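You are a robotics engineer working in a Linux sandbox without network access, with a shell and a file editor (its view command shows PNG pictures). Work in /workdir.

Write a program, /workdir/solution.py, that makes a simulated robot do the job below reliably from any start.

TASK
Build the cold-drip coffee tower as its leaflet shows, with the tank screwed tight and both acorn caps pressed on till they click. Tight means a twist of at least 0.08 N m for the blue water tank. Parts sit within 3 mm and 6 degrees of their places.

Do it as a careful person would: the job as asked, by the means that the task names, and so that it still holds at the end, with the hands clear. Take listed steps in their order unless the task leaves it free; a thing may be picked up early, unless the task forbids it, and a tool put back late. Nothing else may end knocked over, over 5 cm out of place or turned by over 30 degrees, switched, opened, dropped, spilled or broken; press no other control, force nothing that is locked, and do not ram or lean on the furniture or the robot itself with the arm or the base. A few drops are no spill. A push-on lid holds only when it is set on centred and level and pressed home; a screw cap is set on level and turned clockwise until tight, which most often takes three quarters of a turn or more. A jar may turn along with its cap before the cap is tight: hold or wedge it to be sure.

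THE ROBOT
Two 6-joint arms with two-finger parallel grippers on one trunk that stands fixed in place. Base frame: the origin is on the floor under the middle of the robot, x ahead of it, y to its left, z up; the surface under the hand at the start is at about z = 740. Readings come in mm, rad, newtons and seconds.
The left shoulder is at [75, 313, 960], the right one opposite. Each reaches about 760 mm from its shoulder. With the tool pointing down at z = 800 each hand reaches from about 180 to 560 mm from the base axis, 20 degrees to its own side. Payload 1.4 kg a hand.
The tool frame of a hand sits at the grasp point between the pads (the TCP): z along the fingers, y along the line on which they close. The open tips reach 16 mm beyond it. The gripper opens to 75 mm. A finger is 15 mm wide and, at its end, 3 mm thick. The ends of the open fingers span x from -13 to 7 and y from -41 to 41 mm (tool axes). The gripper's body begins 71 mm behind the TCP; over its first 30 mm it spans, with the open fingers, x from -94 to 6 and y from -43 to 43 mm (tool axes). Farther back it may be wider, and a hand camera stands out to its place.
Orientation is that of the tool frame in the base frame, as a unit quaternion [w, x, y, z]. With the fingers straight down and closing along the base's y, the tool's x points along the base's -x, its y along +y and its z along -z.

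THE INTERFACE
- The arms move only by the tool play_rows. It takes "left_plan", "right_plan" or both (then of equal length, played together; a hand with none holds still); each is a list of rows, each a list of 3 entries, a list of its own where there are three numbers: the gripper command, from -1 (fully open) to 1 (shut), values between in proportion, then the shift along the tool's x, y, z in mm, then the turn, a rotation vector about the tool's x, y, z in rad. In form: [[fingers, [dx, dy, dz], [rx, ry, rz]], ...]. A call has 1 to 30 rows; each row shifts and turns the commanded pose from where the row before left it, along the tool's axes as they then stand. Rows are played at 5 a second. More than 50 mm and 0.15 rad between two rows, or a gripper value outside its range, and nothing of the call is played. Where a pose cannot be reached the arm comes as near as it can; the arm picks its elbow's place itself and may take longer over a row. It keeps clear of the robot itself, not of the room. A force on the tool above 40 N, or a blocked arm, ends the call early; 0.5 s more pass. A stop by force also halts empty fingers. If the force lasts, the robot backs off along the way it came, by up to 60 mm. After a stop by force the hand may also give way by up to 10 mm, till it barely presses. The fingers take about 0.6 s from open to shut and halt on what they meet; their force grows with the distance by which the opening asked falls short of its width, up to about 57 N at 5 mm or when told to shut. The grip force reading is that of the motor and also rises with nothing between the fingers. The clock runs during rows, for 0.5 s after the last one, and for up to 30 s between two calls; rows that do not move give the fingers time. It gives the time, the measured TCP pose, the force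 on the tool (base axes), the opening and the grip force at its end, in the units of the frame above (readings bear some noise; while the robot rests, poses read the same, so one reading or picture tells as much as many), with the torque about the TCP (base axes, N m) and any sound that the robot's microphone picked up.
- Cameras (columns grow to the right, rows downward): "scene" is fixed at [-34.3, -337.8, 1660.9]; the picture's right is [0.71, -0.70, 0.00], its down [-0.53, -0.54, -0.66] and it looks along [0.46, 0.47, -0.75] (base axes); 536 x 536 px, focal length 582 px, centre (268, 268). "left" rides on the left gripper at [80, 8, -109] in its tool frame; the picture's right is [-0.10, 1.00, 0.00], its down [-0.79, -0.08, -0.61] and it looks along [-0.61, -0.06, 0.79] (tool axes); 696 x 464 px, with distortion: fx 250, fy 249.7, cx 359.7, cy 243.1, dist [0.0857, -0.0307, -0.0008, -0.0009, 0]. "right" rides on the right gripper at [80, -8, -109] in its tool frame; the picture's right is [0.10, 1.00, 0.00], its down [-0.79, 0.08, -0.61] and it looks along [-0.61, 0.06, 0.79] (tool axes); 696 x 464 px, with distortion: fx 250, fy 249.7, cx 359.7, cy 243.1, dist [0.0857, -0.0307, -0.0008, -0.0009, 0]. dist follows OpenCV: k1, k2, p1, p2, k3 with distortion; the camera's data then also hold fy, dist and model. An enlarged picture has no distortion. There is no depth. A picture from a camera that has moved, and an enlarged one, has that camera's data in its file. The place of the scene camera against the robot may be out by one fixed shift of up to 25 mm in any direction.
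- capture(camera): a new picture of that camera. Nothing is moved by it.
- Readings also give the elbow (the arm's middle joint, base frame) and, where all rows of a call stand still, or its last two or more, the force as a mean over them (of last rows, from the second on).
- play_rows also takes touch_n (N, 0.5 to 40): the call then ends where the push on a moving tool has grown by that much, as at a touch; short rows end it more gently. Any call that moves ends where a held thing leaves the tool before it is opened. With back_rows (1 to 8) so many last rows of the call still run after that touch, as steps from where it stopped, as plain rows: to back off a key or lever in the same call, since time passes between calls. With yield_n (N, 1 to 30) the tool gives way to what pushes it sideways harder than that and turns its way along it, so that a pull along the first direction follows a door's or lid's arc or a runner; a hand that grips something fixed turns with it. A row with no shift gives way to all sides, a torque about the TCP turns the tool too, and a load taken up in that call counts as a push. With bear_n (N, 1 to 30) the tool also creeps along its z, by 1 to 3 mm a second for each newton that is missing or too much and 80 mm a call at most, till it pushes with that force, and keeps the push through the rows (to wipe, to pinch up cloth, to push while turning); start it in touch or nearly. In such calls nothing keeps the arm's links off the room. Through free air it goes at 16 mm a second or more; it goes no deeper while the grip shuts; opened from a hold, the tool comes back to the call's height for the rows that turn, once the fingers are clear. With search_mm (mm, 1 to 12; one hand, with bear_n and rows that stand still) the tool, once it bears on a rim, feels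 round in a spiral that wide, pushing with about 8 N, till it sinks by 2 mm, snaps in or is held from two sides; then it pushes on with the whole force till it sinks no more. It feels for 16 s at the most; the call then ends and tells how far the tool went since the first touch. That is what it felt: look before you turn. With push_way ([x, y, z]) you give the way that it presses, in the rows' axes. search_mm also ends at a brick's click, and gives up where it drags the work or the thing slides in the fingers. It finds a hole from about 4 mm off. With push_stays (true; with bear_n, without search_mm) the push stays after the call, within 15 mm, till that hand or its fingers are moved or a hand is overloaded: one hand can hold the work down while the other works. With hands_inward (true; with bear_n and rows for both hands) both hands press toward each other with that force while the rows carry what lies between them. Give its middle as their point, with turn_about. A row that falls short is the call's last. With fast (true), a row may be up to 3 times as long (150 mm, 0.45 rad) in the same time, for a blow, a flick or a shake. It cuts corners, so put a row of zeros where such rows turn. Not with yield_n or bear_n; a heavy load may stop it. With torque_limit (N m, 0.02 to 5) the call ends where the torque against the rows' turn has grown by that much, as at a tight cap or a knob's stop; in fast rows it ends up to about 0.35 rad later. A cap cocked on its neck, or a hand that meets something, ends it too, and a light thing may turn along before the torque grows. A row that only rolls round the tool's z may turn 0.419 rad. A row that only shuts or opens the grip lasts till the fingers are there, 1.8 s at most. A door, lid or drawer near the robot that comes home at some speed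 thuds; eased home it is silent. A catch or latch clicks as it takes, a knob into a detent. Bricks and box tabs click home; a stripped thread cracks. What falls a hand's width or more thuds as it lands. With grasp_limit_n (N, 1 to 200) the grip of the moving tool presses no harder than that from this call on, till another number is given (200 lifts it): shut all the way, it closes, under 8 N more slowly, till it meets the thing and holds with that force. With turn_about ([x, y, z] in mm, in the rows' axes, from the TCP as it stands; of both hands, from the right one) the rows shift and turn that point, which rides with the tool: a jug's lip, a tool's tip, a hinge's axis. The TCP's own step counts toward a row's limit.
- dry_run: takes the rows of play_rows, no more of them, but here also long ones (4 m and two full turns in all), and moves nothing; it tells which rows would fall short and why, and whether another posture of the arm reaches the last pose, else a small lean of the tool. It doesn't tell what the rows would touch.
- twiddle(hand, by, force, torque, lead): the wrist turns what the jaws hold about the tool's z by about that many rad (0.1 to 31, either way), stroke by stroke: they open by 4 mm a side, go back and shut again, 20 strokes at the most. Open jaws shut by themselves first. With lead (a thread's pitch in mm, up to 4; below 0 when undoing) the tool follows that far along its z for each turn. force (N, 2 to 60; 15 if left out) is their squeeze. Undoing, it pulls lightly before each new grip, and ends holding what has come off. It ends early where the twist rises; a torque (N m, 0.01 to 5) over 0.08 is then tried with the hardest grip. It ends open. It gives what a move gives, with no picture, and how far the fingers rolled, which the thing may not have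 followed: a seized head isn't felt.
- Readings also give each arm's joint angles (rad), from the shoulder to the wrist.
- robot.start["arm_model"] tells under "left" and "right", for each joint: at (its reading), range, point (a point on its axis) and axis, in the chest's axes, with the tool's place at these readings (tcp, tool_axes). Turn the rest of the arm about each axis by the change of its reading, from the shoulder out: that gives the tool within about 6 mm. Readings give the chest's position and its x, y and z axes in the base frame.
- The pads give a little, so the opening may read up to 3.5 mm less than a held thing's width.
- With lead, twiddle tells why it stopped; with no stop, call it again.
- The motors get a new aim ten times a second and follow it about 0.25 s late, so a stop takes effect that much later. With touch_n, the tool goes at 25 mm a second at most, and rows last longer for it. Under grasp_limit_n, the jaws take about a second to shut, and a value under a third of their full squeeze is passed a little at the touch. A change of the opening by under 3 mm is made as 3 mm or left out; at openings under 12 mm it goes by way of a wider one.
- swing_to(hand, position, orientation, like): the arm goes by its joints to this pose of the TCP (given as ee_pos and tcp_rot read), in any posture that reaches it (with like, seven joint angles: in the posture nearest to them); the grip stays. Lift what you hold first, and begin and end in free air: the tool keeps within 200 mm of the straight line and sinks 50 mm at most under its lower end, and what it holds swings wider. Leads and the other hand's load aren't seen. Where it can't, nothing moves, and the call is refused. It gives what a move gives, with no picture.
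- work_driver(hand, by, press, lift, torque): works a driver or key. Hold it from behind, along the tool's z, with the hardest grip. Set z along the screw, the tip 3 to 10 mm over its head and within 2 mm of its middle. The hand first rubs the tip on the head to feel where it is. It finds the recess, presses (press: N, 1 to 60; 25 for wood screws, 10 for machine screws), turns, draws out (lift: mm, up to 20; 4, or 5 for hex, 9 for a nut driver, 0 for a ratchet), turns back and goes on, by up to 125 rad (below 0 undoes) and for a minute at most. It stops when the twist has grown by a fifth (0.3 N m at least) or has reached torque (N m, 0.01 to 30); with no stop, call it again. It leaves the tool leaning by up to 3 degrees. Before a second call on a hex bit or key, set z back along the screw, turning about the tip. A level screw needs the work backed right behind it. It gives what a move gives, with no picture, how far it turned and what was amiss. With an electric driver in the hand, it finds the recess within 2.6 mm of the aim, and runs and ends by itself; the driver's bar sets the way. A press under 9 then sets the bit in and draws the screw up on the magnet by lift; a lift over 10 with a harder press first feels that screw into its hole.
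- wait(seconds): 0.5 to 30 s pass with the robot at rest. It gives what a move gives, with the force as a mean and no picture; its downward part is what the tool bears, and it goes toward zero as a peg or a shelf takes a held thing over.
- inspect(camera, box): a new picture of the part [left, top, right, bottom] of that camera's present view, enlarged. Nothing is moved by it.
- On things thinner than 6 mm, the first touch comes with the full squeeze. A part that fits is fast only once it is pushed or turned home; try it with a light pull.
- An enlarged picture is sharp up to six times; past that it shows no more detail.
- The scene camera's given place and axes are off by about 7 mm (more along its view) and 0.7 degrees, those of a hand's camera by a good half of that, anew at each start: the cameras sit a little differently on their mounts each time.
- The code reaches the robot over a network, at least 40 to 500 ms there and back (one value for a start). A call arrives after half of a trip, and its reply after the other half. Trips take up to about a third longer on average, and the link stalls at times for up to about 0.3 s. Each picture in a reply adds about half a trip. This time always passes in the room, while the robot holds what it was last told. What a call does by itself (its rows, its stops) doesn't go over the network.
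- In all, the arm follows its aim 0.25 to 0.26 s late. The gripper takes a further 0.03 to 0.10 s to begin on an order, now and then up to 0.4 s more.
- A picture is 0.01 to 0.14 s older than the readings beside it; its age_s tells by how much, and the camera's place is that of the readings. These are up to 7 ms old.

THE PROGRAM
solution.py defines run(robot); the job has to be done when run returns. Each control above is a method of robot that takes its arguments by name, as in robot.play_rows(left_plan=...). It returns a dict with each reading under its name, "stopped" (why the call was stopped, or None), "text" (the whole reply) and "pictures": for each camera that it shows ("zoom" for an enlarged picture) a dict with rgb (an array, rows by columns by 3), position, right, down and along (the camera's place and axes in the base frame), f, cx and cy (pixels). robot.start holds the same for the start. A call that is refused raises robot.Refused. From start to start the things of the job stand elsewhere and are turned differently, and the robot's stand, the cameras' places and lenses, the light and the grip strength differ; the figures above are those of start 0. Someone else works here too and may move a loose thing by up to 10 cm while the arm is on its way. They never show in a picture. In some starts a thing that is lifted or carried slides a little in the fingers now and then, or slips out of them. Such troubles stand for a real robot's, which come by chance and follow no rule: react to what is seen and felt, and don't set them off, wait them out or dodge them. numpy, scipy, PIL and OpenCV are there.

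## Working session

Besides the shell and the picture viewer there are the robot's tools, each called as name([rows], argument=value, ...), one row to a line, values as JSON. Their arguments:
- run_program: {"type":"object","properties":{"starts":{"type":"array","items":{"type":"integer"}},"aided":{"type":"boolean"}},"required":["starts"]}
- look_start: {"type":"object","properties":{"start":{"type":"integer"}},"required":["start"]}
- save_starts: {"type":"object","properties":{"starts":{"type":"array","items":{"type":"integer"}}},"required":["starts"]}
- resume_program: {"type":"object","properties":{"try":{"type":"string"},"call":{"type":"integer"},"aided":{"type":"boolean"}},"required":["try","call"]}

Start 0 reads:
time_s: 0.0
left_ee_pos: [232.7, 490.9, 1023.2]
left_tcp_rot: [0.0, 0.001, 1.0, 0.007]
left_wrist_force: [-0.1, 0.7, 1.0]
left_moment: [0.0, 0.0, -0.03]
left_width: 75.0
left_grip_force: 0.0
left_joint angles: [-0.716, 0.066, 0.0, 1.585, 1.482, 1.581, -0.717]
left_elbow: [87.9, 325.0, 1223.0]
right_ee_pos: [283.6, -428.7, 1004.1]
right_tcp_rot: [-0.004, 0.0, 1.0, -0.005]
right_wrist_force: [0.1, 0.6, -0.3]
right_moment: [0.0, 0.0, 0.02]
right_width: 75.0
right_grip_force: 0.0
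right_joint angles: [-0.442, 0.099, 0.0, 1.627, 1.417, 1.583, -0.442]
right_elbow: [102.0, -319.9, 1222.8]
chest position: [0.1, -0.1, 960.0]
chest axes: [[1.0, -0.0004, 0.0], [0.0004, 1.0, 0.0], [0.0, 0.0, 1.0]]
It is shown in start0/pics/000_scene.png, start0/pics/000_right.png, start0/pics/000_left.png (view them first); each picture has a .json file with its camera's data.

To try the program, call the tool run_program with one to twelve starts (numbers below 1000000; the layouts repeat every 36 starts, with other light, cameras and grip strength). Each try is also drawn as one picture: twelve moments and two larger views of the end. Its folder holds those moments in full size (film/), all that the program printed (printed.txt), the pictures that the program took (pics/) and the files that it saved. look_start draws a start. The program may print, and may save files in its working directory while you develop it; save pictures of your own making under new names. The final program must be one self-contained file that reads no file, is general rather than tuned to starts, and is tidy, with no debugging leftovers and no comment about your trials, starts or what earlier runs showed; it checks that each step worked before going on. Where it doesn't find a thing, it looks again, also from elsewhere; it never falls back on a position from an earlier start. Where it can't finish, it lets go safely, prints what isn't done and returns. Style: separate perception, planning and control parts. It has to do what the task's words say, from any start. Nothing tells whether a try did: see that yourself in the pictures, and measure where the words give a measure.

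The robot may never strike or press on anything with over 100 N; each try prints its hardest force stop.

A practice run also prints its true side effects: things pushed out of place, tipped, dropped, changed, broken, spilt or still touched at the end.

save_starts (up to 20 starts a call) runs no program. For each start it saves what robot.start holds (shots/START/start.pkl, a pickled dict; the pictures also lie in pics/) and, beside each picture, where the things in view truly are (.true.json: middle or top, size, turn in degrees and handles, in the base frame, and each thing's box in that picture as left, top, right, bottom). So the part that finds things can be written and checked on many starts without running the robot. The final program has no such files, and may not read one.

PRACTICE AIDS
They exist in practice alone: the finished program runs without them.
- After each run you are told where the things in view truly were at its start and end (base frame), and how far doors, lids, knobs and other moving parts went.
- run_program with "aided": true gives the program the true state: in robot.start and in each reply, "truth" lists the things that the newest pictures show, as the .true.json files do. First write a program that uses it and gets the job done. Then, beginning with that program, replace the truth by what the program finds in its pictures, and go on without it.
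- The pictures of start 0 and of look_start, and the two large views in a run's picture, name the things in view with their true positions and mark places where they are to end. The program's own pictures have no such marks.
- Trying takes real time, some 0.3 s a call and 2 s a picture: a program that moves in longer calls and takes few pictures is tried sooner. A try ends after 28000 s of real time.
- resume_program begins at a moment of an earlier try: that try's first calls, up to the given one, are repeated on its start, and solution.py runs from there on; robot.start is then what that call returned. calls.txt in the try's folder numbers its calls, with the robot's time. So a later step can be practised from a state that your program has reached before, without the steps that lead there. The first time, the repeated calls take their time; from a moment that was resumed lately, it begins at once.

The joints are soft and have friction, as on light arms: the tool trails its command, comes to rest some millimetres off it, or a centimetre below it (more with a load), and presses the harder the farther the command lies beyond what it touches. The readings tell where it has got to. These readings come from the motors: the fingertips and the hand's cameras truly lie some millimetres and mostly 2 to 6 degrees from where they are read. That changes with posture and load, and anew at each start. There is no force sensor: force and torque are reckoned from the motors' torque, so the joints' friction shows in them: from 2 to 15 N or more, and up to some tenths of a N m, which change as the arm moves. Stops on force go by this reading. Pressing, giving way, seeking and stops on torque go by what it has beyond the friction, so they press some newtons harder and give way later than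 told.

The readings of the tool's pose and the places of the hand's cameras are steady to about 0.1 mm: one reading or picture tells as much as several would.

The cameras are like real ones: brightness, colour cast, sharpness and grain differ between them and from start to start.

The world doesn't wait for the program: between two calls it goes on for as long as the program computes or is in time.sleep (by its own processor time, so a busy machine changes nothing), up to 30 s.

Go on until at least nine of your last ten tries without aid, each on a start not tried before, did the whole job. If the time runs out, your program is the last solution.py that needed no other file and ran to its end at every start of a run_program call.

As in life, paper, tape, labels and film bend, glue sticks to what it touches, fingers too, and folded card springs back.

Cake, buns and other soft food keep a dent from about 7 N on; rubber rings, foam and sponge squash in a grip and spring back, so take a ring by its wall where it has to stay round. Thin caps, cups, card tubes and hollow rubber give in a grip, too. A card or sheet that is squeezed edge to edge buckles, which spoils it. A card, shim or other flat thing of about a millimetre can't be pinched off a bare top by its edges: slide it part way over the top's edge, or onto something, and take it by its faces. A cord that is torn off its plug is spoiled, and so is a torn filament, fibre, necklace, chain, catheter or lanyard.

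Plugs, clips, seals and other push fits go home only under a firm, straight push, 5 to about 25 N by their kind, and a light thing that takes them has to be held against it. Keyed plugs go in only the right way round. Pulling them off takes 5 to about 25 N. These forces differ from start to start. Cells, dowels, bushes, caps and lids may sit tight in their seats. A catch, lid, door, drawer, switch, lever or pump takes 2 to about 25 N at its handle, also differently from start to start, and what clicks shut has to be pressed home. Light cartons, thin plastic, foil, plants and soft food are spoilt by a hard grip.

```bash
cd /workdir && ls -laR . | head -50 && cat start0/pics/*.json; nproc; free -g; python3 -c "import cv2, scipy, numpy; print(cv2.__version__, scipy.__version__, numpy.__version__)"; python3 --version
```

```text
.:
total 16
drwxr-xr-x  4 agent agent 4096 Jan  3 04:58 .
drwxr-xr-x 22 root  root  4096 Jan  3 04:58 ..
drwxr-xr-x  2 agent agent 4096 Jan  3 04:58 pics
drwxr-xr-x  3 agent agent 4096 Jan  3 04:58 start0

./pics:
total 8
drwxr-xr-x 2 agent agent 4096 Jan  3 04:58 .
drwxr-xr-x 4 agent agent 4096 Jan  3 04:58 ..

./start0:
total 12
drwxr-xr-x 3 agent agent 4096 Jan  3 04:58 .
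drwxr-xr-x 4 agent agent 4096 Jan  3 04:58 ..
drwxr-xr-x 2 agent agent 4096 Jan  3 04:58 pics

./start0/pics:
total 1404
drwxr-xr-x 2 agent agent   4096 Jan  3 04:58 .
drwxr-xr-x 3 agent agent   4096 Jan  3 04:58 ..
-rw-r--r-- 1 agent agent    275 Jan  1  1970 000_left.json
-rw-r--r-- 1 agent agent 459530 Jan  1  1970 000_left.png
-rw-r--r-- 1 agent agent    277 Jan  1  1970 000_right.json
-rw-r--r-- 1 agent agent 459725 Jan  1  1970 000_right.png
-rw-r--r-- 1 agent agent    196 Jan  1  1970 000_scene.json
-rw-r--r-- 1 agent agent 491225 Jan  1  1970 000_scene.png
{"position": [153.7, 497.8, 1132.1], "right": [0.1007, 0.9948, 0.0135], "down": [0.787, -0.088, 0.6107], "along": [0.6087, -0.0508, -0.7917], "f": 250.0, "cx": 359.7, "cy": 243.1, "fy": 249.7, "dist": [0.0857, -0.0307, -0.0008, -0.0009, 0], "model": "radial", "age_s": 0.037}{"position": [203.5, -435.7, 1115.2], "right": [-0.0973, 0.9952, -0.0094], "down": [0.7917, 0.0831, 0.6052], "along": [0.6031, 0.0514, -0.796], "f": 250.0, "cx": 359.7, "cy": 243.1, "fy": 249.7, "dist": [0.0857, -0.0307, -0.0008, -0.0009, 0], "model": "radial", "age_s": 0.041}{"position": [-34.3, -337.8, 1660.9], "right": [0.7143, -0.6998, 0.0], "down": [-0.5265, -0.5374, -0.6588], "along": [0.461, 0.4706, -0.7524], "f": 581.8, "cx": 268.0, "cy": 268.0, "age_s": 0.074}2
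               total        used        free      shared  buff/cache   available
Mem:               3           0           3           0           0           3
Swap:              0           0           0
4.12.0 1.16.1 2.3.5
Python 3.13.15
```

View /workdir/start0/pics/000_scene.png

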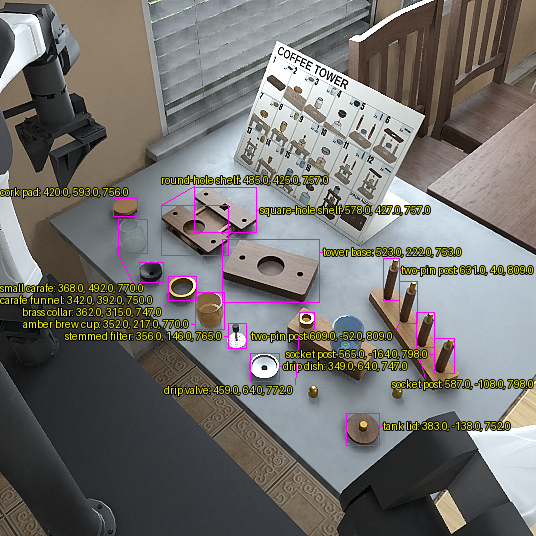

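View /workdir/start0/pics/000_right.png

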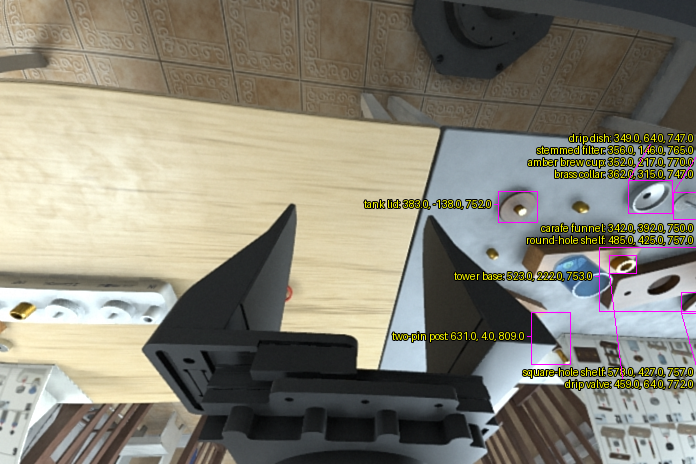

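View /workdir/start0/pics/000_left.png

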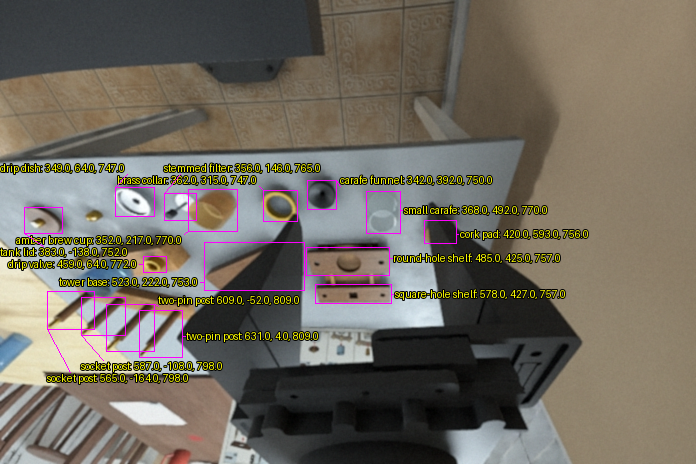

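save_starts(starts=[0,1,2,3,4,5,6,7,8,9,10,11,12,13,14,15,16,17,18,19])

```text
shots/0: start.pkl, pics/000_scene.true.json, pics/000_right.true.json, pics/000_left.true.json
shots/1: start.pkl, pics/000_scene.true.json, pics/000_right.true.json, pics/000_left.true.json
shots/2: start.pkl, pics/000_scene.true.json, pics/000_right.true.json, pics/000_left.true.json
shots/3: start.pkl, pics/000_scene.true.json, pics/000_right.true.json, pics/000_left.true.json
shots/4: start.pkl, pics/000_scene.true.json, pics/000_right.true.json, pics/000_left.true.json
shots/5: start.pkl, pics/000_scene.true.json, pics/000_right.true.json, pics/000_left.true.json
shots/6: start.pkl, pics/000_scene.true.json, pics/000_right.true.json, pics/000_left.true.json
shots/7: start.pkl, pics/000_scene.true.json, pics/000_right.true.json, pics/000_left.true.json
shots/8: start.pkl, pics/000_scene.true.json, pics/000_right.true.json, pics/000_left.true.json
shots/9: start.pkl, pics/000_scene.true.json, pics/000_right.true.json, pics/000_left.true.json
shots/10: start.pkl, pics/000_scene.true.json, pics/000_right.true.json, pics/000_left.true.json
shots/11: start.pkl, pics/000_scene.true.json, pics/000_right.true.json, pics/000_left.true.json
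shots/12: start.pkl, pics/000_scene.true.json, pics/000_right.true.json, pics/000_left.true.json
shots/13: start.pkl, pics/000_scene.true.json, pics/000_right.true.json, pics/000_left.true.json
shots/14: start.pkl, pics/000_scene.true.json, pics/000_right.true.json, pics/000_left.true.json
shots/15: start.pkl, pics/000_scene.true.json, pics/000_right.true.json, pics/000_left.true.json
shots/16: start.pkl, pics/000_scene.true.json, pics/000_right.true.json, pics/000_left.true.json
shots/17: start.pkl, pics/000_scene.true.json, pics/000_right.true.json, pics/000_left.true.json
shots/18: start.pkl, pics/000_scene.true.json, pics/000_right.true.json, pics/000_left.true.json
shots/19: start.pkl, pics/000_scene.true.json, pics/000_right.true.json, pics/000_left.true.json
```

```bash
cd /workdir && cat > solution.py <<'EOF'
import numpy as np
from PIL import Image
def run(robot):
    s = robot.start
    for k, v in s.items():
        if k != 'pictures':
            print(k, ':', v)
    print(dir(robot))
    boxes = [[225,35,435,245],[255,50,345,140],[310,65,400,155],[350,85,440,175],[230,105,320,195],[285,125,375,215],[325,150,415,240],
      [100,180,190,270],[160,180,260,280],[220,220,320,320],[130,250,230,350],[200,300,290,390],[280,300,380,400],[360,250,480,390],[330,370,420,460]]
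    for i, b in enumerate(boxes):
        r = robot.inspect(camera='scene', box=b)
        p = r['pictures']['zoom']
        print(i, r['text'], {k: v for k, v in p.items() if k != 'rgb'}, p['rgb'].shape)
EOF
```

```text
(no output)
```

run_program(starts=[0], aided=true)

```text
start 0: the program ran to its end; ended at 5 s after 15 calls; force stops 0; side effects: none; picture: runs/002_start0/film.png
truly, at the start (base frame, mm): tower base middle [523.0, 222.0, 753.0], turned -66.0 degrees; cork pad middle [420.0, 593.0, 756.0], turned -96.0 degrees; small carafe middle [368.0, 492.0, 770.0], turned -67.0 degrees; carafe funnel middle [342.0, 392.0, 750.0], turned -96.0 degrees; two-pin post middle [631.0, 4.0, 809.0], turned -111.0 degrees; two-pin post middle [609.0, -52.0, 809.0], turned -111.0 degrees; round-hole shelf middle [485.0, 425.0, 757.0], turned -89.0 degrees; brass collar middle [362.0, 315.0, 747.0], turned -90.0 degrees; amber brew cup middle [352.0, 217.0, 770.0], turned -115.0 degrees; stemmed filter middle [356.0, 146.0, 765.0], turned -86.0 degrees; drip dish middle [349.0, 64.0, 747.0], turned -58.0 degrees; socket post middle [587.0, -108.0, 798.0], turned -111.0 degrees; socket post middle [565.0, -164.0, 798.0], turned -111.0 degrees; square-hole shelf middle [578.0, 427.0, 757.0], turned -89.0 degrees; drip valve middle [459.0, 64.0, 772.0], turned -81.0 degrees; tank lid middle [383.0, -138.0, 752.0], turned -125.0 degrees
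truly, at the end (base frame, mm): tower base middle [523.0, 222.0, 753.0], turned -66.0 degrees; cork pad middle [420.0, 593.0, 756.0], turned -96.0 degrees; small carafe middle [368.0, 492.0, 770.0], turned -67.0 degrees; carafe funnel middle [342.0, 392.0, 750.0], turned -96.0 degrees; two-pin post middle [631.0, 4.0, 809.0], turned -111.0 degrees; two-pin post middle [609.0, -52.0, 809.0], turned -111.0 degrees; round-hole shelf middle [485.0, 425.0, 757.0], turned -89.0 degrees; brass collar middle [362.0, 315.0, 747.0], turned -90.0 degrees; amber brew cup middle [352.0, 217.0, 770.0], turned -115.0 degrees; stemmed filter middle [356.0, 146.0, 765.0], turned -86.0 degrees; drip dish middle [349.0, 64.0, 747.0], turned -58.0 degrees; socket post middle [587.0, -108.0, 798.0], turned -111.0 degrees; socket post middle [565.0, -164.0, 798.0], turned -111.0 degrees; square-hole shelf middle [578.0, 427.0, 757.0], turned -89.0 degrees; drip valve middle [459.0, 64.0, 772.0], turned -81.0 degrees; tank lid middle [383.0, -138.0, 752.0], turned -125.0 degrees
 'along': array([ 0.461 ,  0.4706, -0.7524]), 'f': 3464.8, 'cx': -339.5, 'cy': 702.8, 'age_s': 0.107} (536, 536, 3)
7 5.96 times; it has an f, cx and cy of its own {'position': array([ -34.3, -337.8, 1660.9]), 'right': array([ 0.7143, -0.6998,  0.    ]), 'down': array([-0.5265, -0.5374, -0.6588]), 'along': array([ 0.461 ,  0.4706, -0.7524]), 'f': 3464.8, 'cx': 1000.5, 'cy': 524.1, 'age_s': 0.083} (536, 536, 3)
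8 5.36 times; it has an f, cx and cy of its own {'position': array([ -34.3, -337.8, 1660.9]), 'right': array([ 0.7143, -0.6998,  0.    ]), 'down': array([-0.5265, -0.5374, -0.6588]), 'along': array([ 0.461 ,  0.4706, -0.7524]), 'f': 3118.3, 'cx': 578.9, 'cy': 471.7, 'age_s': 0.106} (536, 536, 3)
9 5.36 times; it has an f, cx and cy of its own {'position': array([ -34.3, -337.8, 1660.9]), 'right': array([ 0.7143, -0.6998,  0.    ]), 'down': array([-0.5265, -0.5374, -0.6588]), 'along': array([ 0.461 ,  0.4706, -0.7524]), 'f': 3118.3, 'cx': 257.3, 'cy': 257.3, 'age_s': 0.092} (536, 536, 3)
10 5.36 times; it has an f, cx and cy of its own {'position': array([ -34.3, -337.8, 1660.9]), 'right': array([ 0.7143, -0.6998,  0.    ]), 'down': array([-0.5265, -0.5374, -0.6588]), 'along': array([ 0.461 ,  0.4706, -0.7524]), 'f': 3118.3, 'cx': 739.7, 'cy': 96.5, 'age_s': 0.078} (536, 536, 3)
11 5.96 times; it has an f, cx and cy of its own {'position': array([ -34.3, -337.8, 1660.9]), 'right': array([ 0.7143, -0.6998,  0.    ]), 'down': array([-0.5265, -0.5374, -0.6588]), 'along': array([ 0.461 ,  0.4706, -0.7524]), 'f': 3464.8, 'cx': 405.0, 'cy': -190.6, 'age_s': 0.094} (536, 536, 3)
12 5.36 times; it has an f, cx and cy of its own {'position': array([ -34.3, -337.8, 1660.9]), 'right': array([ 0.7143, -0.6998,  0.    ]), 'down': array([-0.5265, -0.5374, -0.6588]), 'along': array([ 0.461 ,  0.4706, -0.7524]), 'f': 3118.3, 'cx': -64.3, 'cy': -171.5, 'age_s': 0.071} (536, 536, 3)
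13 3.83 times; it has an f, cx and cy of its own {'position': array([ -34.3, -337.8, 1660.9]), 'right': array([ 0.7143, -0.6998,  0.    ]), 'down': array([-0.5265, -0.5374, -0.6588]), 'along': array([ 0.461 ,  0.4706, -0.7524]), 'f': 2227.4, 'cx': -313.9, 'cy': 68.9, 'age_s': 0.103} (536, 536, 3)
14 5.96 times; it has an f, cx and cy of its own {'position': array([ -34.3, -337.8, 1660.9]), 'right': array([ 0.7143, -0.6998,  0.    ]), 'down': array([-0.5265, -0.5374, -0.6588]), 'along': array([ 0.461 ,  0.4706, -0.7524]), 'f': 3464.8, 'cx': -369.2, 'cy': -607.5, 'age_s': 0.07} (536, 536, 3)
```

```bash
cd /workdir && ls -R runs/002_start0 | head -60; head -c 9000 runs/002_start0/printed.txt; cat shots/0/pics/000_scene.true.json
```

```text
runs/002_start0:
calls.txt
film
film.png
pics
printed.txt
solution.py

runs/002_start0/film:
00_0s.png
01_0s.png
02_0s.png
03_0s.png
04_0s.png
05_0s.png
06_5s.png
07_5s.png
08_5s.png
09_5s.png
10_5s.png
11_5s.png

runs/002_start0/pics:
000_left.json
000_left.png
000_right.json
000_right.png
000_scene.json
000_scene.png
001_zoom.json
001_zoom.png
002_zoom.json
002_zoom.png
003_zoom.json
003_zoom.png
004_zoom.json
004_zoom.png
005_zoom.json
005_zoom.png
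006_zoom.json
006_zoom.png
007_zoom.json
007_zoom.png
008_zoom.json
008_zoom.png
009_zoom.json
009_zoom.png
010_zoom.json
010_zoom.png
011_zoom.json
011_zoom.png
012_zoom.json
012_zoom.png
013_zoom.json
013_zoom.png
014_zoom.json
014_zoom.png
015_zoom.json
015_zoom.png
stopped : None
text : time_s: 0.0
left_ee_pos: [232.7, 490.9, 1023.2]
left_tcp_rot: [0.0, 0.001, 1.0, 0.007]
left_wrist_force: [-0.1, 0.7, 1.0]
left_moment: [0.0, 0.0, -0.03]
left_width: 75.0
left_grip_force: 0.0
left_joint angles: [-0.716, 0.066, 0.0, 1.585, 1.482, 1.581, -0.717]
left_elbow: [87.9, 325.0, 1223.0]
right_ee_pos: [283.6, -428.7, 1004.1]
right_tcp_rot: [-0.004, 0.0, 1.0, -0.005]
right_wrist_force: [0.1, 0.6, -0.3]
right_moment: [0.0, 0.0, 0.02]
right_width: 75.0
right_grip_force: 0.0
right_joint angles: [-0.442, 0.099, 0.0, 1.627, 1.417, 1.583, -0.442]
right_elbow: [102.0, -319.9, 1222.8]
chest position: [0.1, -0.1, 960.0]
chest axes: [[1.0, -0.0004, 0.0], [0.0004, 1.0, 0.0], [0.0, 0.0, 1.0]]
time_s : 0.0
left_ee_pos : [232.7, 490.9, 1023.2]
left_tcp_rot : [0.0, 0.001, 1.0, 0.007]
left_wrist_force : [-0.1, 0.7, 1.0]
left_moment : [0.0, 0.0, -0.03]
left_width : 75.0
left_grip_force : 0.0
left_joint angles : [-0.716, 0.066, 0.0, 1.585, 1.482, 1.581, -0.717]
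left_elbow : [87.9, 325.0, 1223.0]
right_ee_pos : [283.6, -428.7, 1004.1]
right_tcp_rot : [-0.004, 0.0, 1.0, -0.005]
right_wrist_force : [0.1, 0.6, -0.3]
right_moment : [0.0, 0.0, 0.02]
right_width : 75.0
right_grip_force : 0.0
right_joint angles : [-0.442, 0.099, 0.0, 1.627, 1.417, 1.583, -0.442]
right_elbow : [102.0, -319.9, 1222.8]
chest position : [0.1, -0.1, 960.0]
chest axes : [[1.0, -0.0004, 0.0], [0.0004, 1.0, 0.0], [0.0, 0.0, 1.0]]
truth : [{'name': 'tower base', 'centre': [523.0, 222.0, 753.0], 'size': [180.0, 100.0, 26.0], 'yaw': -66.0, 'tilt': 0, 'foot_top_z': [740.0, 766.0]}, {'name': 'cork pad', 'centre': [420.0, 593.0, 756.0], 'size': [55.0, 55.0, 9.0], 'yaw': -96.0, 'tilt': 0, 'foot_top_z': [752.0, 761.0]}, {'name': 'small carafe', 'centre': [368.0, 492.0, 770.0], 'size': [55.0, 55.0, 60.0], 'yaw': -67.0, 'tilt': 0, 'foot_top_z': [740.0, 800.0]}, {'name': 'carafe funnel', 'centre': [342.0, 392.0, 750.0], 'size': [46.0, 46.0, 20.0], 'yaw': -96.0, 'tilt': 0, 'foot_top_z': [740.0, 760.0]}, {'name': 'two-pin post', 'centre': [631.0, 4.0, 809.0], 'size': [18.0, 18.0, 122.0], 'yaw': -111.0, 'tilt': 0, 'foot_top_z': [748.0, 870.0]}, {'name': 'two-pin post', 'centre': [609.0, -52.0, 809.0], 'size': [18.0, 18.0, 122.0], 'yaw': -111.0, 'tilt': 0, 'foot_top_z': [748.0, 870.0]}, {'name': 'round-hole shelf', 'centre': [485.0, 425.0, 757.0], 'size': [160.0, 58.0, 10.0], 'yaw': -89.0, 'tilt': 0, 'foot_top_z': [752.0, 762.0]}, {'name': 'brass collar', 'centre': [362.0, 315.0, 747.0], 'size': [56.0, 56.0, 15.0], 'yaw': -90.0, 'tilt': 0, 'foot_top_z': [740.0, 755.0]}, {'name': 'amber brew cup', 'centre': [352.0, 217.0, 770.0], 'size': [52.0, 52.0, 60.0], 'yaw': -115.0, 'tilt': 0, 'foot_top_z': [740.0, 800.0]}, {'name': 'stemmed filter', 'centre': [356.0, 146.0, 765.0], 'size':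 [35.0, 35.0, 50.0], 'yaw': -86.0, 'tilt': 0, 'foot_top_z': [740.0, 790.0]}, {'name': 'drip dish', 'centre': [349.0, 64.0, 747.0], 'size': [52.0, 52.0, 15.0], 'yaw': -58.0, 'tilt': 0, 'foot_top_z': [740.0, 755.0]}, {'name': 'socket post', 'centre': [587.0, -108.0, 798.0], 'size': [18.0, 18.0, 105.0], 'yaw': -111.0, 'tilt': 0, 'foot_top_z': [746.0, 851.0]}, {'name': 'socket post', 'centre': [565.0, -164.0, 798.0], 'size': [18.0, 18.0, 105.0], 'yaw': -111.0, 'tilt': 0, 'foot_top_z': [746.0, 851.0]}, {'name': 'square-hole shelf', 'centre': [578.0, 427.0, 757.0], 'size': [160.0, 48.0, 10.0], 'yaw': -89.0, 'tilt': 0, 'foot_top_z': [752.0, 762.0]}, {'name': 'drip valve', 'centre': [459.0, 64.0, 772.0], 'size': [28.0, 28.0, 46.0], 'yaw': -81.0, 'tilt': 0, 'foot_top_z': [749.0, 795.0]}, {'name': 'tank lid', 'centre': [383.0, -138.0, 752.0], 'size': [56.0, 56.0, 24.0], 'yaw': -125.0, 'tilt': 0, 'foot_top_z': [740.0, 764.0]}]
arm_model : {'left': {'at': [-0.71593, 0.06632, 0.0, 1.58528, 1.48126, 1.58162, -0.7182], 'range': [[-2.58309, 3.01942], [-1.53589, 2.05949], [0.0, 0.0], [0.03491, 3.05433], [-1.53589, 1.53589], [0.03491, 3.10669], [-2.05949, 2.05949]], 'point': [[60.0, 300.0, -40.9], [75.1, 313.1, 0.0], [75.1, 313.1, 0.0], [88.3, 324.6, 263.4], [276.2, 488.0, 303.5], [306.5, 514.4, 229.8], [276.7, 489.0, 194.2]], 'axis': [[0.0, 0.0, -1.0], [-0.6563, 0.7545, 0.0], [0.0, 0.0, 0.0], [-0.6563, 0.7545, 0.0], [-0.6563, 0.7545, 0.0], [0.7545, 0.6563, 0.0088], [0.0005, -0.0139, 0.9999]], 'slides': [False, False, False, False, False, False, False], 'tcp': [232.6, 490.9, 63.2], 'tool_axes': [[-1.0, 0.0022, 0.0005], [0.0022, 0.9999, 0.0139], [-0.0005, 0.0139, -0.9999]]}, 'right': {'at': [-0.44087, 0.09931, 0.0, 1.62717, 1.41791, 1.58284, -0.44139], 'range': [[-2.58309, 3.01942], [-1.53589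, 2.05949], [0.0, 0.0], [0.03491, 3.05433], [-1.53589, 1.53589], [0.03491, 3.10669], [-2.05949, 2.05949]], 'point': [[60.0, -300.0, -40.9], [78.1, -308.5, 0.0], [78.1, -308.5, 0.0], [101.8, -319.7, 262.7], [329.1, -426.9, 284.0], [364.6, -443.7, 209.8], [328.6, -427.2, 174.7]], 'axis': [[0.0, 0.0, 1.0], [0.4267, 0.9044, 0.0], [0.0, 0.0, 0.0], [0.4267, 0.9044, 0.0], [0.4267, 0.9044, 0.0], [-0.9044, 0.4267, 0.003], [-0.0078, -0.0096, -0.9999]], 'slides': [False, False, False, False, False, False, False], 'tcp': [283.6, -428.5, 44.0], 'tool_axes': [[-1.0, -0.0005, 0.0078], [-0.0005, 1.0, -0.0096], [-0.0078, -0.0096, -0.9999]]}}
['Refused', '__class__', '__copy__', '__deepcopy__', '__delattr__', '__dict__', '__dir__', '__doc__', '__eq__', '__firstlineno__', '__format__', '__ge__', '__getattr__', '__getattribute__', '__getstate__', '__gt__', '__hash__', '__init__', '__init_subclass__', '__le__', '__lt__', '__module__', '__ne__', '__new__', '__reduce__', '__reduce_ex__', '__repr__', '__setattr__', '__sizeof__', '__static_attributes__', '__str__', '__subclasshook__', '__weakref__', '_answer', '_n', 'start']
0 2.55 times; it has an f, cx and cy of its own {'position': array([ -34.3, -337.8, 1660.9]), 'right': array([ 0.7143, -0.6998,  0.    ]), 'down': array([-0.5265, -0.5374, -0.6588]), 'along': array([ 0.461 ,  0.4706, -0.7524]), 'f': 1484.9, 'cx': 109.8, 'cy': 594.7, 'age_s': 0.06} (536, 536, 3)
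1 5.96 times; it has an f, cx and cy of its own {'position': array([ -34.3, -337.8, 1660.9]), 'right': array([ 0.7143, -0.6998,  0.    ]), 'down': array([-0.5265, -0.5374, -0.6588]), 'along': array([ 0.461 ,  0.4706, -0.7524]), 'f': 3464.8, 'cx': 77.4, 'cy': 1298.3, 'age_s': 0.113} (536, 536, 3)
2 5.96 times; it has an f, cx and cy of its own {'position': array([ -34.3, -337.8, 1660.9]), 'right': array([ 0.7143, -0.6998,  0.    ]), 'down': array([-0.5265, -0.5374, -0.6588]), 'along': array([ 0.461 ,  0.4706, -0.7524]), 'f': 3464.8, 'cx': -250.1, 'cy': 1209.0, 'age_s': 0.079} (536, 536, 3)
3 5.96 times; it has an f, cx and cy of its own {'position': array([ -34.3, -337.8, 1660.9]), 'right': array([ 0.7143, -0.6998,  0.    ]), 'down': array([-0.5265, -0.5374, -0.6588]), 'along': array([ 0.461 ,  0.4706, -0.7524]), 'f': 3464.8, 'cx': -488.4, 'cy': 1089.9, 'age_s': 0.075} (536, 536, 3)
4 5.96 times; it has an f, cx and cy of its own {'position': array([ -34.3, -337.8, 1660.9]), 'right': array([ 0.7143, -0.6998,  0.    ]), 'down': array([-0.5265, -0.5374, -0.6588]), 'along': array([ 0.461 ,  0.4706, -0.7524]), 'f': 3464.8, 'cx': 226.3, 'cy': 970.8, 'age_s': 0.098} (536, 536, 3)
5 5.96 times; it has an f, cx and cy of its own {'position': array([ -34.3, -337.8, 1660.9]), 'right': array([ 0.7143, -0.6998,  0.    ]), 'down': array([-0.5265, -0.5374, -0.6588]), 'along': array([ 0.461 ,  0.4706, -0.7524]), 'f': 3464.8, 'cx': -101.2, 'cy': 851.6, 'age_s': 0.084} (536, 536, 3)
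6 5.96 times; it has an f, cx and cy of its own {'position': array([ -34.3, -337.8, 1660.9]), 'right': array([ 0.7143, -0.6998,  0.    ]), 'down': array([-0.5265, -0.5374, -0.6588]), 'along': array([ 0.461 ,  0.4706, -0.7524]), 'f': 3464.8, 'cx': -339.5, 'cy': 702.8, 'age_s': 0.107} (536, 536, 3)
7 5.96 times; it has an f, cx and cy of its own {'position': array([ -34.3, -337.8, 1660.9]), 'right': array([ 0.7143, -0.6998,  0.    ]), 'down': array([-0.5265, -0.5374, -0.6588]), 'along': array([ 0.461 ,  0.4706, -0.7524]), 'f': 3464.8, 'cx': 1000.5, 'cy': 524.1, 'age_s': 0.083} (536, 536, 3)
8 5.36 times; it has an f, cx and cy of its own {'position': array([ -34.3, -337.8, 1660.9]), 'right': array([ 0.7143, -0.6998,  0.    ]), 'down': array([-0.5265, -0.5374, -0.6588]), 'along': array([ 0.461 ,  0.4706, -0.7524]), 'f': 3118.3, 'cx': 578.9, 'cy': 471.7, 'age_s': 0.106} (536, 536, 3)
9 5.36 times; it has an f, cx and cy of its own {'position': array([ -34.3, -337.8, 1660.9]), 'right': array([ 0.7143, -0.6998,  0.    ]), 'down': array([-0.5265, -0.5374, -0.6588]), 'along': array([ 0.461 ,  0.4706, -0.7524]), 'f': 3118.3, 'cx': 257.3, 'cy': 257.3, 'age_s': 0.092} (536, 536, 3)
10 5.36 times; it has an f, cx and cy of its own {'position': array([ -34.3, -337.8, 1660.9]), 'right': array([ 0.7143, -0.6998,  0.    ]), 'down': array([-0.5265, -0.5374, -0.6588]), 'along': array([ 0.461 ,  0.4706, -0.7524]), 'f': 3118.3, 'cx': 739.7, 'cy': 96.5, 'age_s': 0.078} (536, 536, 3)
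11 5.96 times; i{"time_s": 0.0, "things": [{"name": "tower base", "centre": [523.0, 222.0, 753.0], "size": [180.0, 100.0, 26.0], "yaw": -66.0, "tilt": 0, "foot_top_z": [740.0, 766.0], "box": [222, 239, 319, 302]}, {"name": "cork pad", "centre": [420.0, 593.0, 756.0], "size": [55.0, 55.0, 9.0], "yaw": -96.0, "tilt": 0, "foot_top_z": [752.0, 761.0], "box": [113, 198, 137, 216]}, {"name": "small carafe", "centre": [368.0, 492.0, 770.0], "size": [55.0, 55.0, 60.0], "yaw": -67.0, "tilt": 0, "foot_top_z": [740.0, 800.0], "box": [118, 219, 147, 253]}, {"name": "carafe funnel", "centre": [342.0, 392.0, 750.0], "size": [46.0, 46.0, 20.0], "yaw": -96.0, "tilt": 0, "foot_top_z": [740.0, 760.0], "box": [139, 262, 163, 282]}, {"name": "two-pin post", "centre": [631.0, 4.0, 809.0], "size": [18.0, 18.0, 122.0], "yaw": -111.0, "tilt": 0, "foot_top_z": [748.0, 870.0], "box": [383, 258, 399, 300]}, {"name": "two-pin post", "centre": [609.0, -52.0, 809.0], "size": [18.0, 18.0, 122.0], "yaw": -111.0, "tilt": 0, "foot_top_z": [748.0, 870.0], "box": [399, 281, 417, 323]}, {"name": "round-hole shelf", "centre": [485.0, 425.0, 757.0], "size": [160.0, 58.0, 10.0], "yaw": -89.0, "tilt": 0, "foot_top_z": [752.0, 762.0], "box": [161, 205, 228, 255]}, {"name": "brass collar", "centre": [362.0, 315.0, 747.0], "size": [56.0, 56.0, 15.0], "yaw": -90.0, "tilt": 0, "foot_top_z": [740.0, 755.0], "box": [168, 276, 196, 300]}, {"name": "amber brew cup", "centre": [352.0, 217.0, 770.0], "size": [52.0, 52.0, 60.0], "yaw": -115.0, "tilt": 0, "foot_top_z": [740.0, 800.0], "box": [195, 292, 224, 329]}, {"name": "stemmed filter", "centre": [356.0, 146.0, 765.0], "size": [35.0, 35.0, 50.0], "yaw": -86.0, "tilt": 0, "foot_top_z": [740.0, 790.0], "box": [228, 323, 246, 348]}, {"name": "drip dish", "centre": [349.0,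 64.0, 747.0], "size": [52.0, 52.0, 15.0], "yaw": -58.0, "tilt": 0, "foot_top_z": [740.0, 755.0], "box": [250, 353, 279, 381]}, {"name": "socket post", "centre": [587.0, -108.0, 798.0], "size": [18.0, 18.0, 105.0], "yaw": -111.0, "tilt": 0, "foot_top_z": [746.0, 851.0], "box": [416, 312, 434, 347]}, {"name": "socket post", "centre": [565.0, -164.0, 798.0], "size": [18.0, 18.0, 105.0], "yaw": -111.0, "tilt": 0, "foot_top_z": [746.0, 851.0], "box": [434, 338, 454, 373]}, {"name": "square-hole shelf", "centre": [578.0, 427.0, 757.0], "size": [160.0, 48.0, 10.0], "yaw": -89.0, "tilt": 0, "foot_top_z": [752.0, 762.0], "box": [194, 187, 256, 232]}, {"name": "drip valve", "centre": [459.0, 64.0, 772.0], "size": [28.0, 28.0, 46.0], "yaw": -81.0, "tilt": 0, "foot_top_z": [749.0, 795.0], "box": [299, 312, 314, 329]}, {"name": "tank lid", "centre": [383.0, -138.0, 752.0], "size": [56.0, 56.0, 24.0], "yaw": -125.0, "tilt": 0, "foot_top_z": [740.0, 764.0], "box": [346, 413, 379, 445]}]}
```

View /workdir/runs/002_start0/film.png

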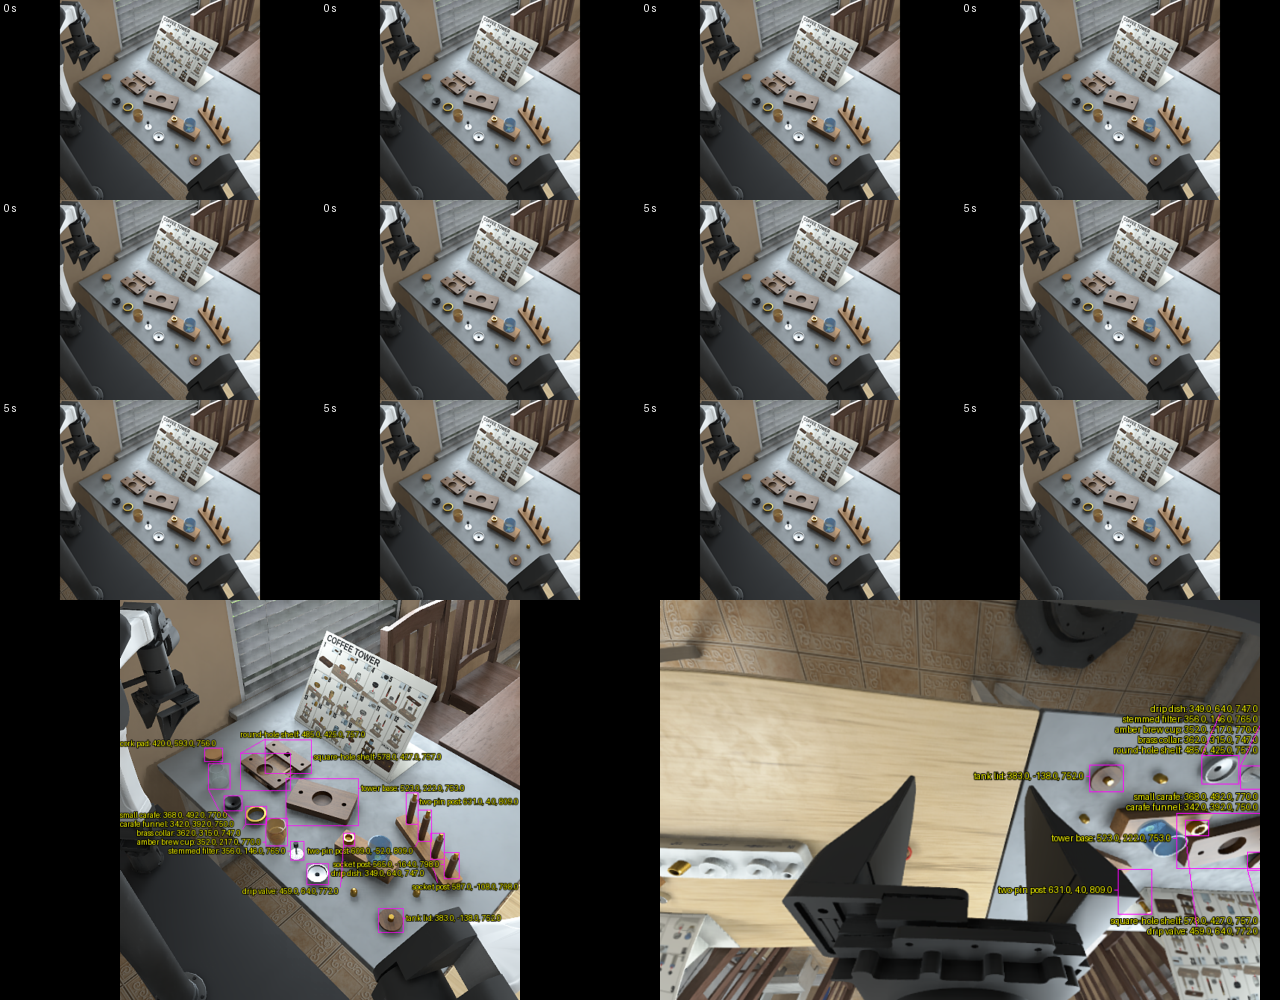

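```bash
cd /workdir && mkdir -p tmp && cat > mont.py <<'EOF'
import sys
from PIL import Image
def mont(files, out, cols=3, scale=1.0):
    ims=[Image.open(f).convert('RGB') for f in files]
    ims=[i.resize((int(i.width*scale),int(i.height*scale)),Image.LANCZOS) for i in ims]
    w=max(i.width for i in ims);h=max(i.height for i in ims)
    rows=(len(ims)+cols-1)//cols
    M=Image.new('RGB',(w*cols,h*rows))
    for k,i in enumerate(ims): M.paste(i,((k%cols)*w,(k//cols)*h))
    M.save(out)
if __name__=='__main__':
    mont(sys.argv[4:],sys.argv[1],int(sys.argv[2]),float(sys.argv[3]))
EOF
cat > tmp/stitch.py <<'EOF'
import cv2, json, numpy as np
# stitch zooms into one 6x picture and rectify the leaflet
S=6
big=np.zeros((536*S,536*S,3),np.uint8)
for i in [1,2,3,4,5,6,7]:
    p=f'runs/002_start0/pics/{i:03d}_zoom'
    im=cv2.imread(p+'.png'); j=json.load(open(p+'.json'))
    s=581.8*S/j['f']
    M=np.array([[s,0,268*S-j['cx']*s],[0,s,268*S-j['cy']*s]])
    w=cv2.warpAffine(im,M,(536*S,536*S),flags=cv2.INTER_CUBIC); m=cv2.warpAffine(np.ones(im.shape[:2],np.uint8),M,(536*S,536*S),flags=cv2.INTER_NEAREST)
    m=cv2.erode(m,np.ones((5,5),np.uint8))
    big[m>0]=w[m>0]
src=np.float32([[275,41],[429,101],[372,236],[234,160]])*S
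dst=np.float32([[0,0],[1500,0],[1500,1100],[0,1100]])
H=cv2.getPerspectiveTransform(src,dst)
cv2.imwrite('tmp/leaf.png',cv2.warpPerspective(big,H,(1500,1100),flags=cv2.INTER_CUBIC))
EOF
python3 tmp/stitch.py; python3 mont.py tmp/m.png 3 1 runs/002_start0/pics/0{08,09,10,11,12,13}_zoom.png;  python3 mont.py tmp/m2.png 2 1 runs/002_start0/pics/0{14,15}_zoom.png
```

```text
(no output)
```

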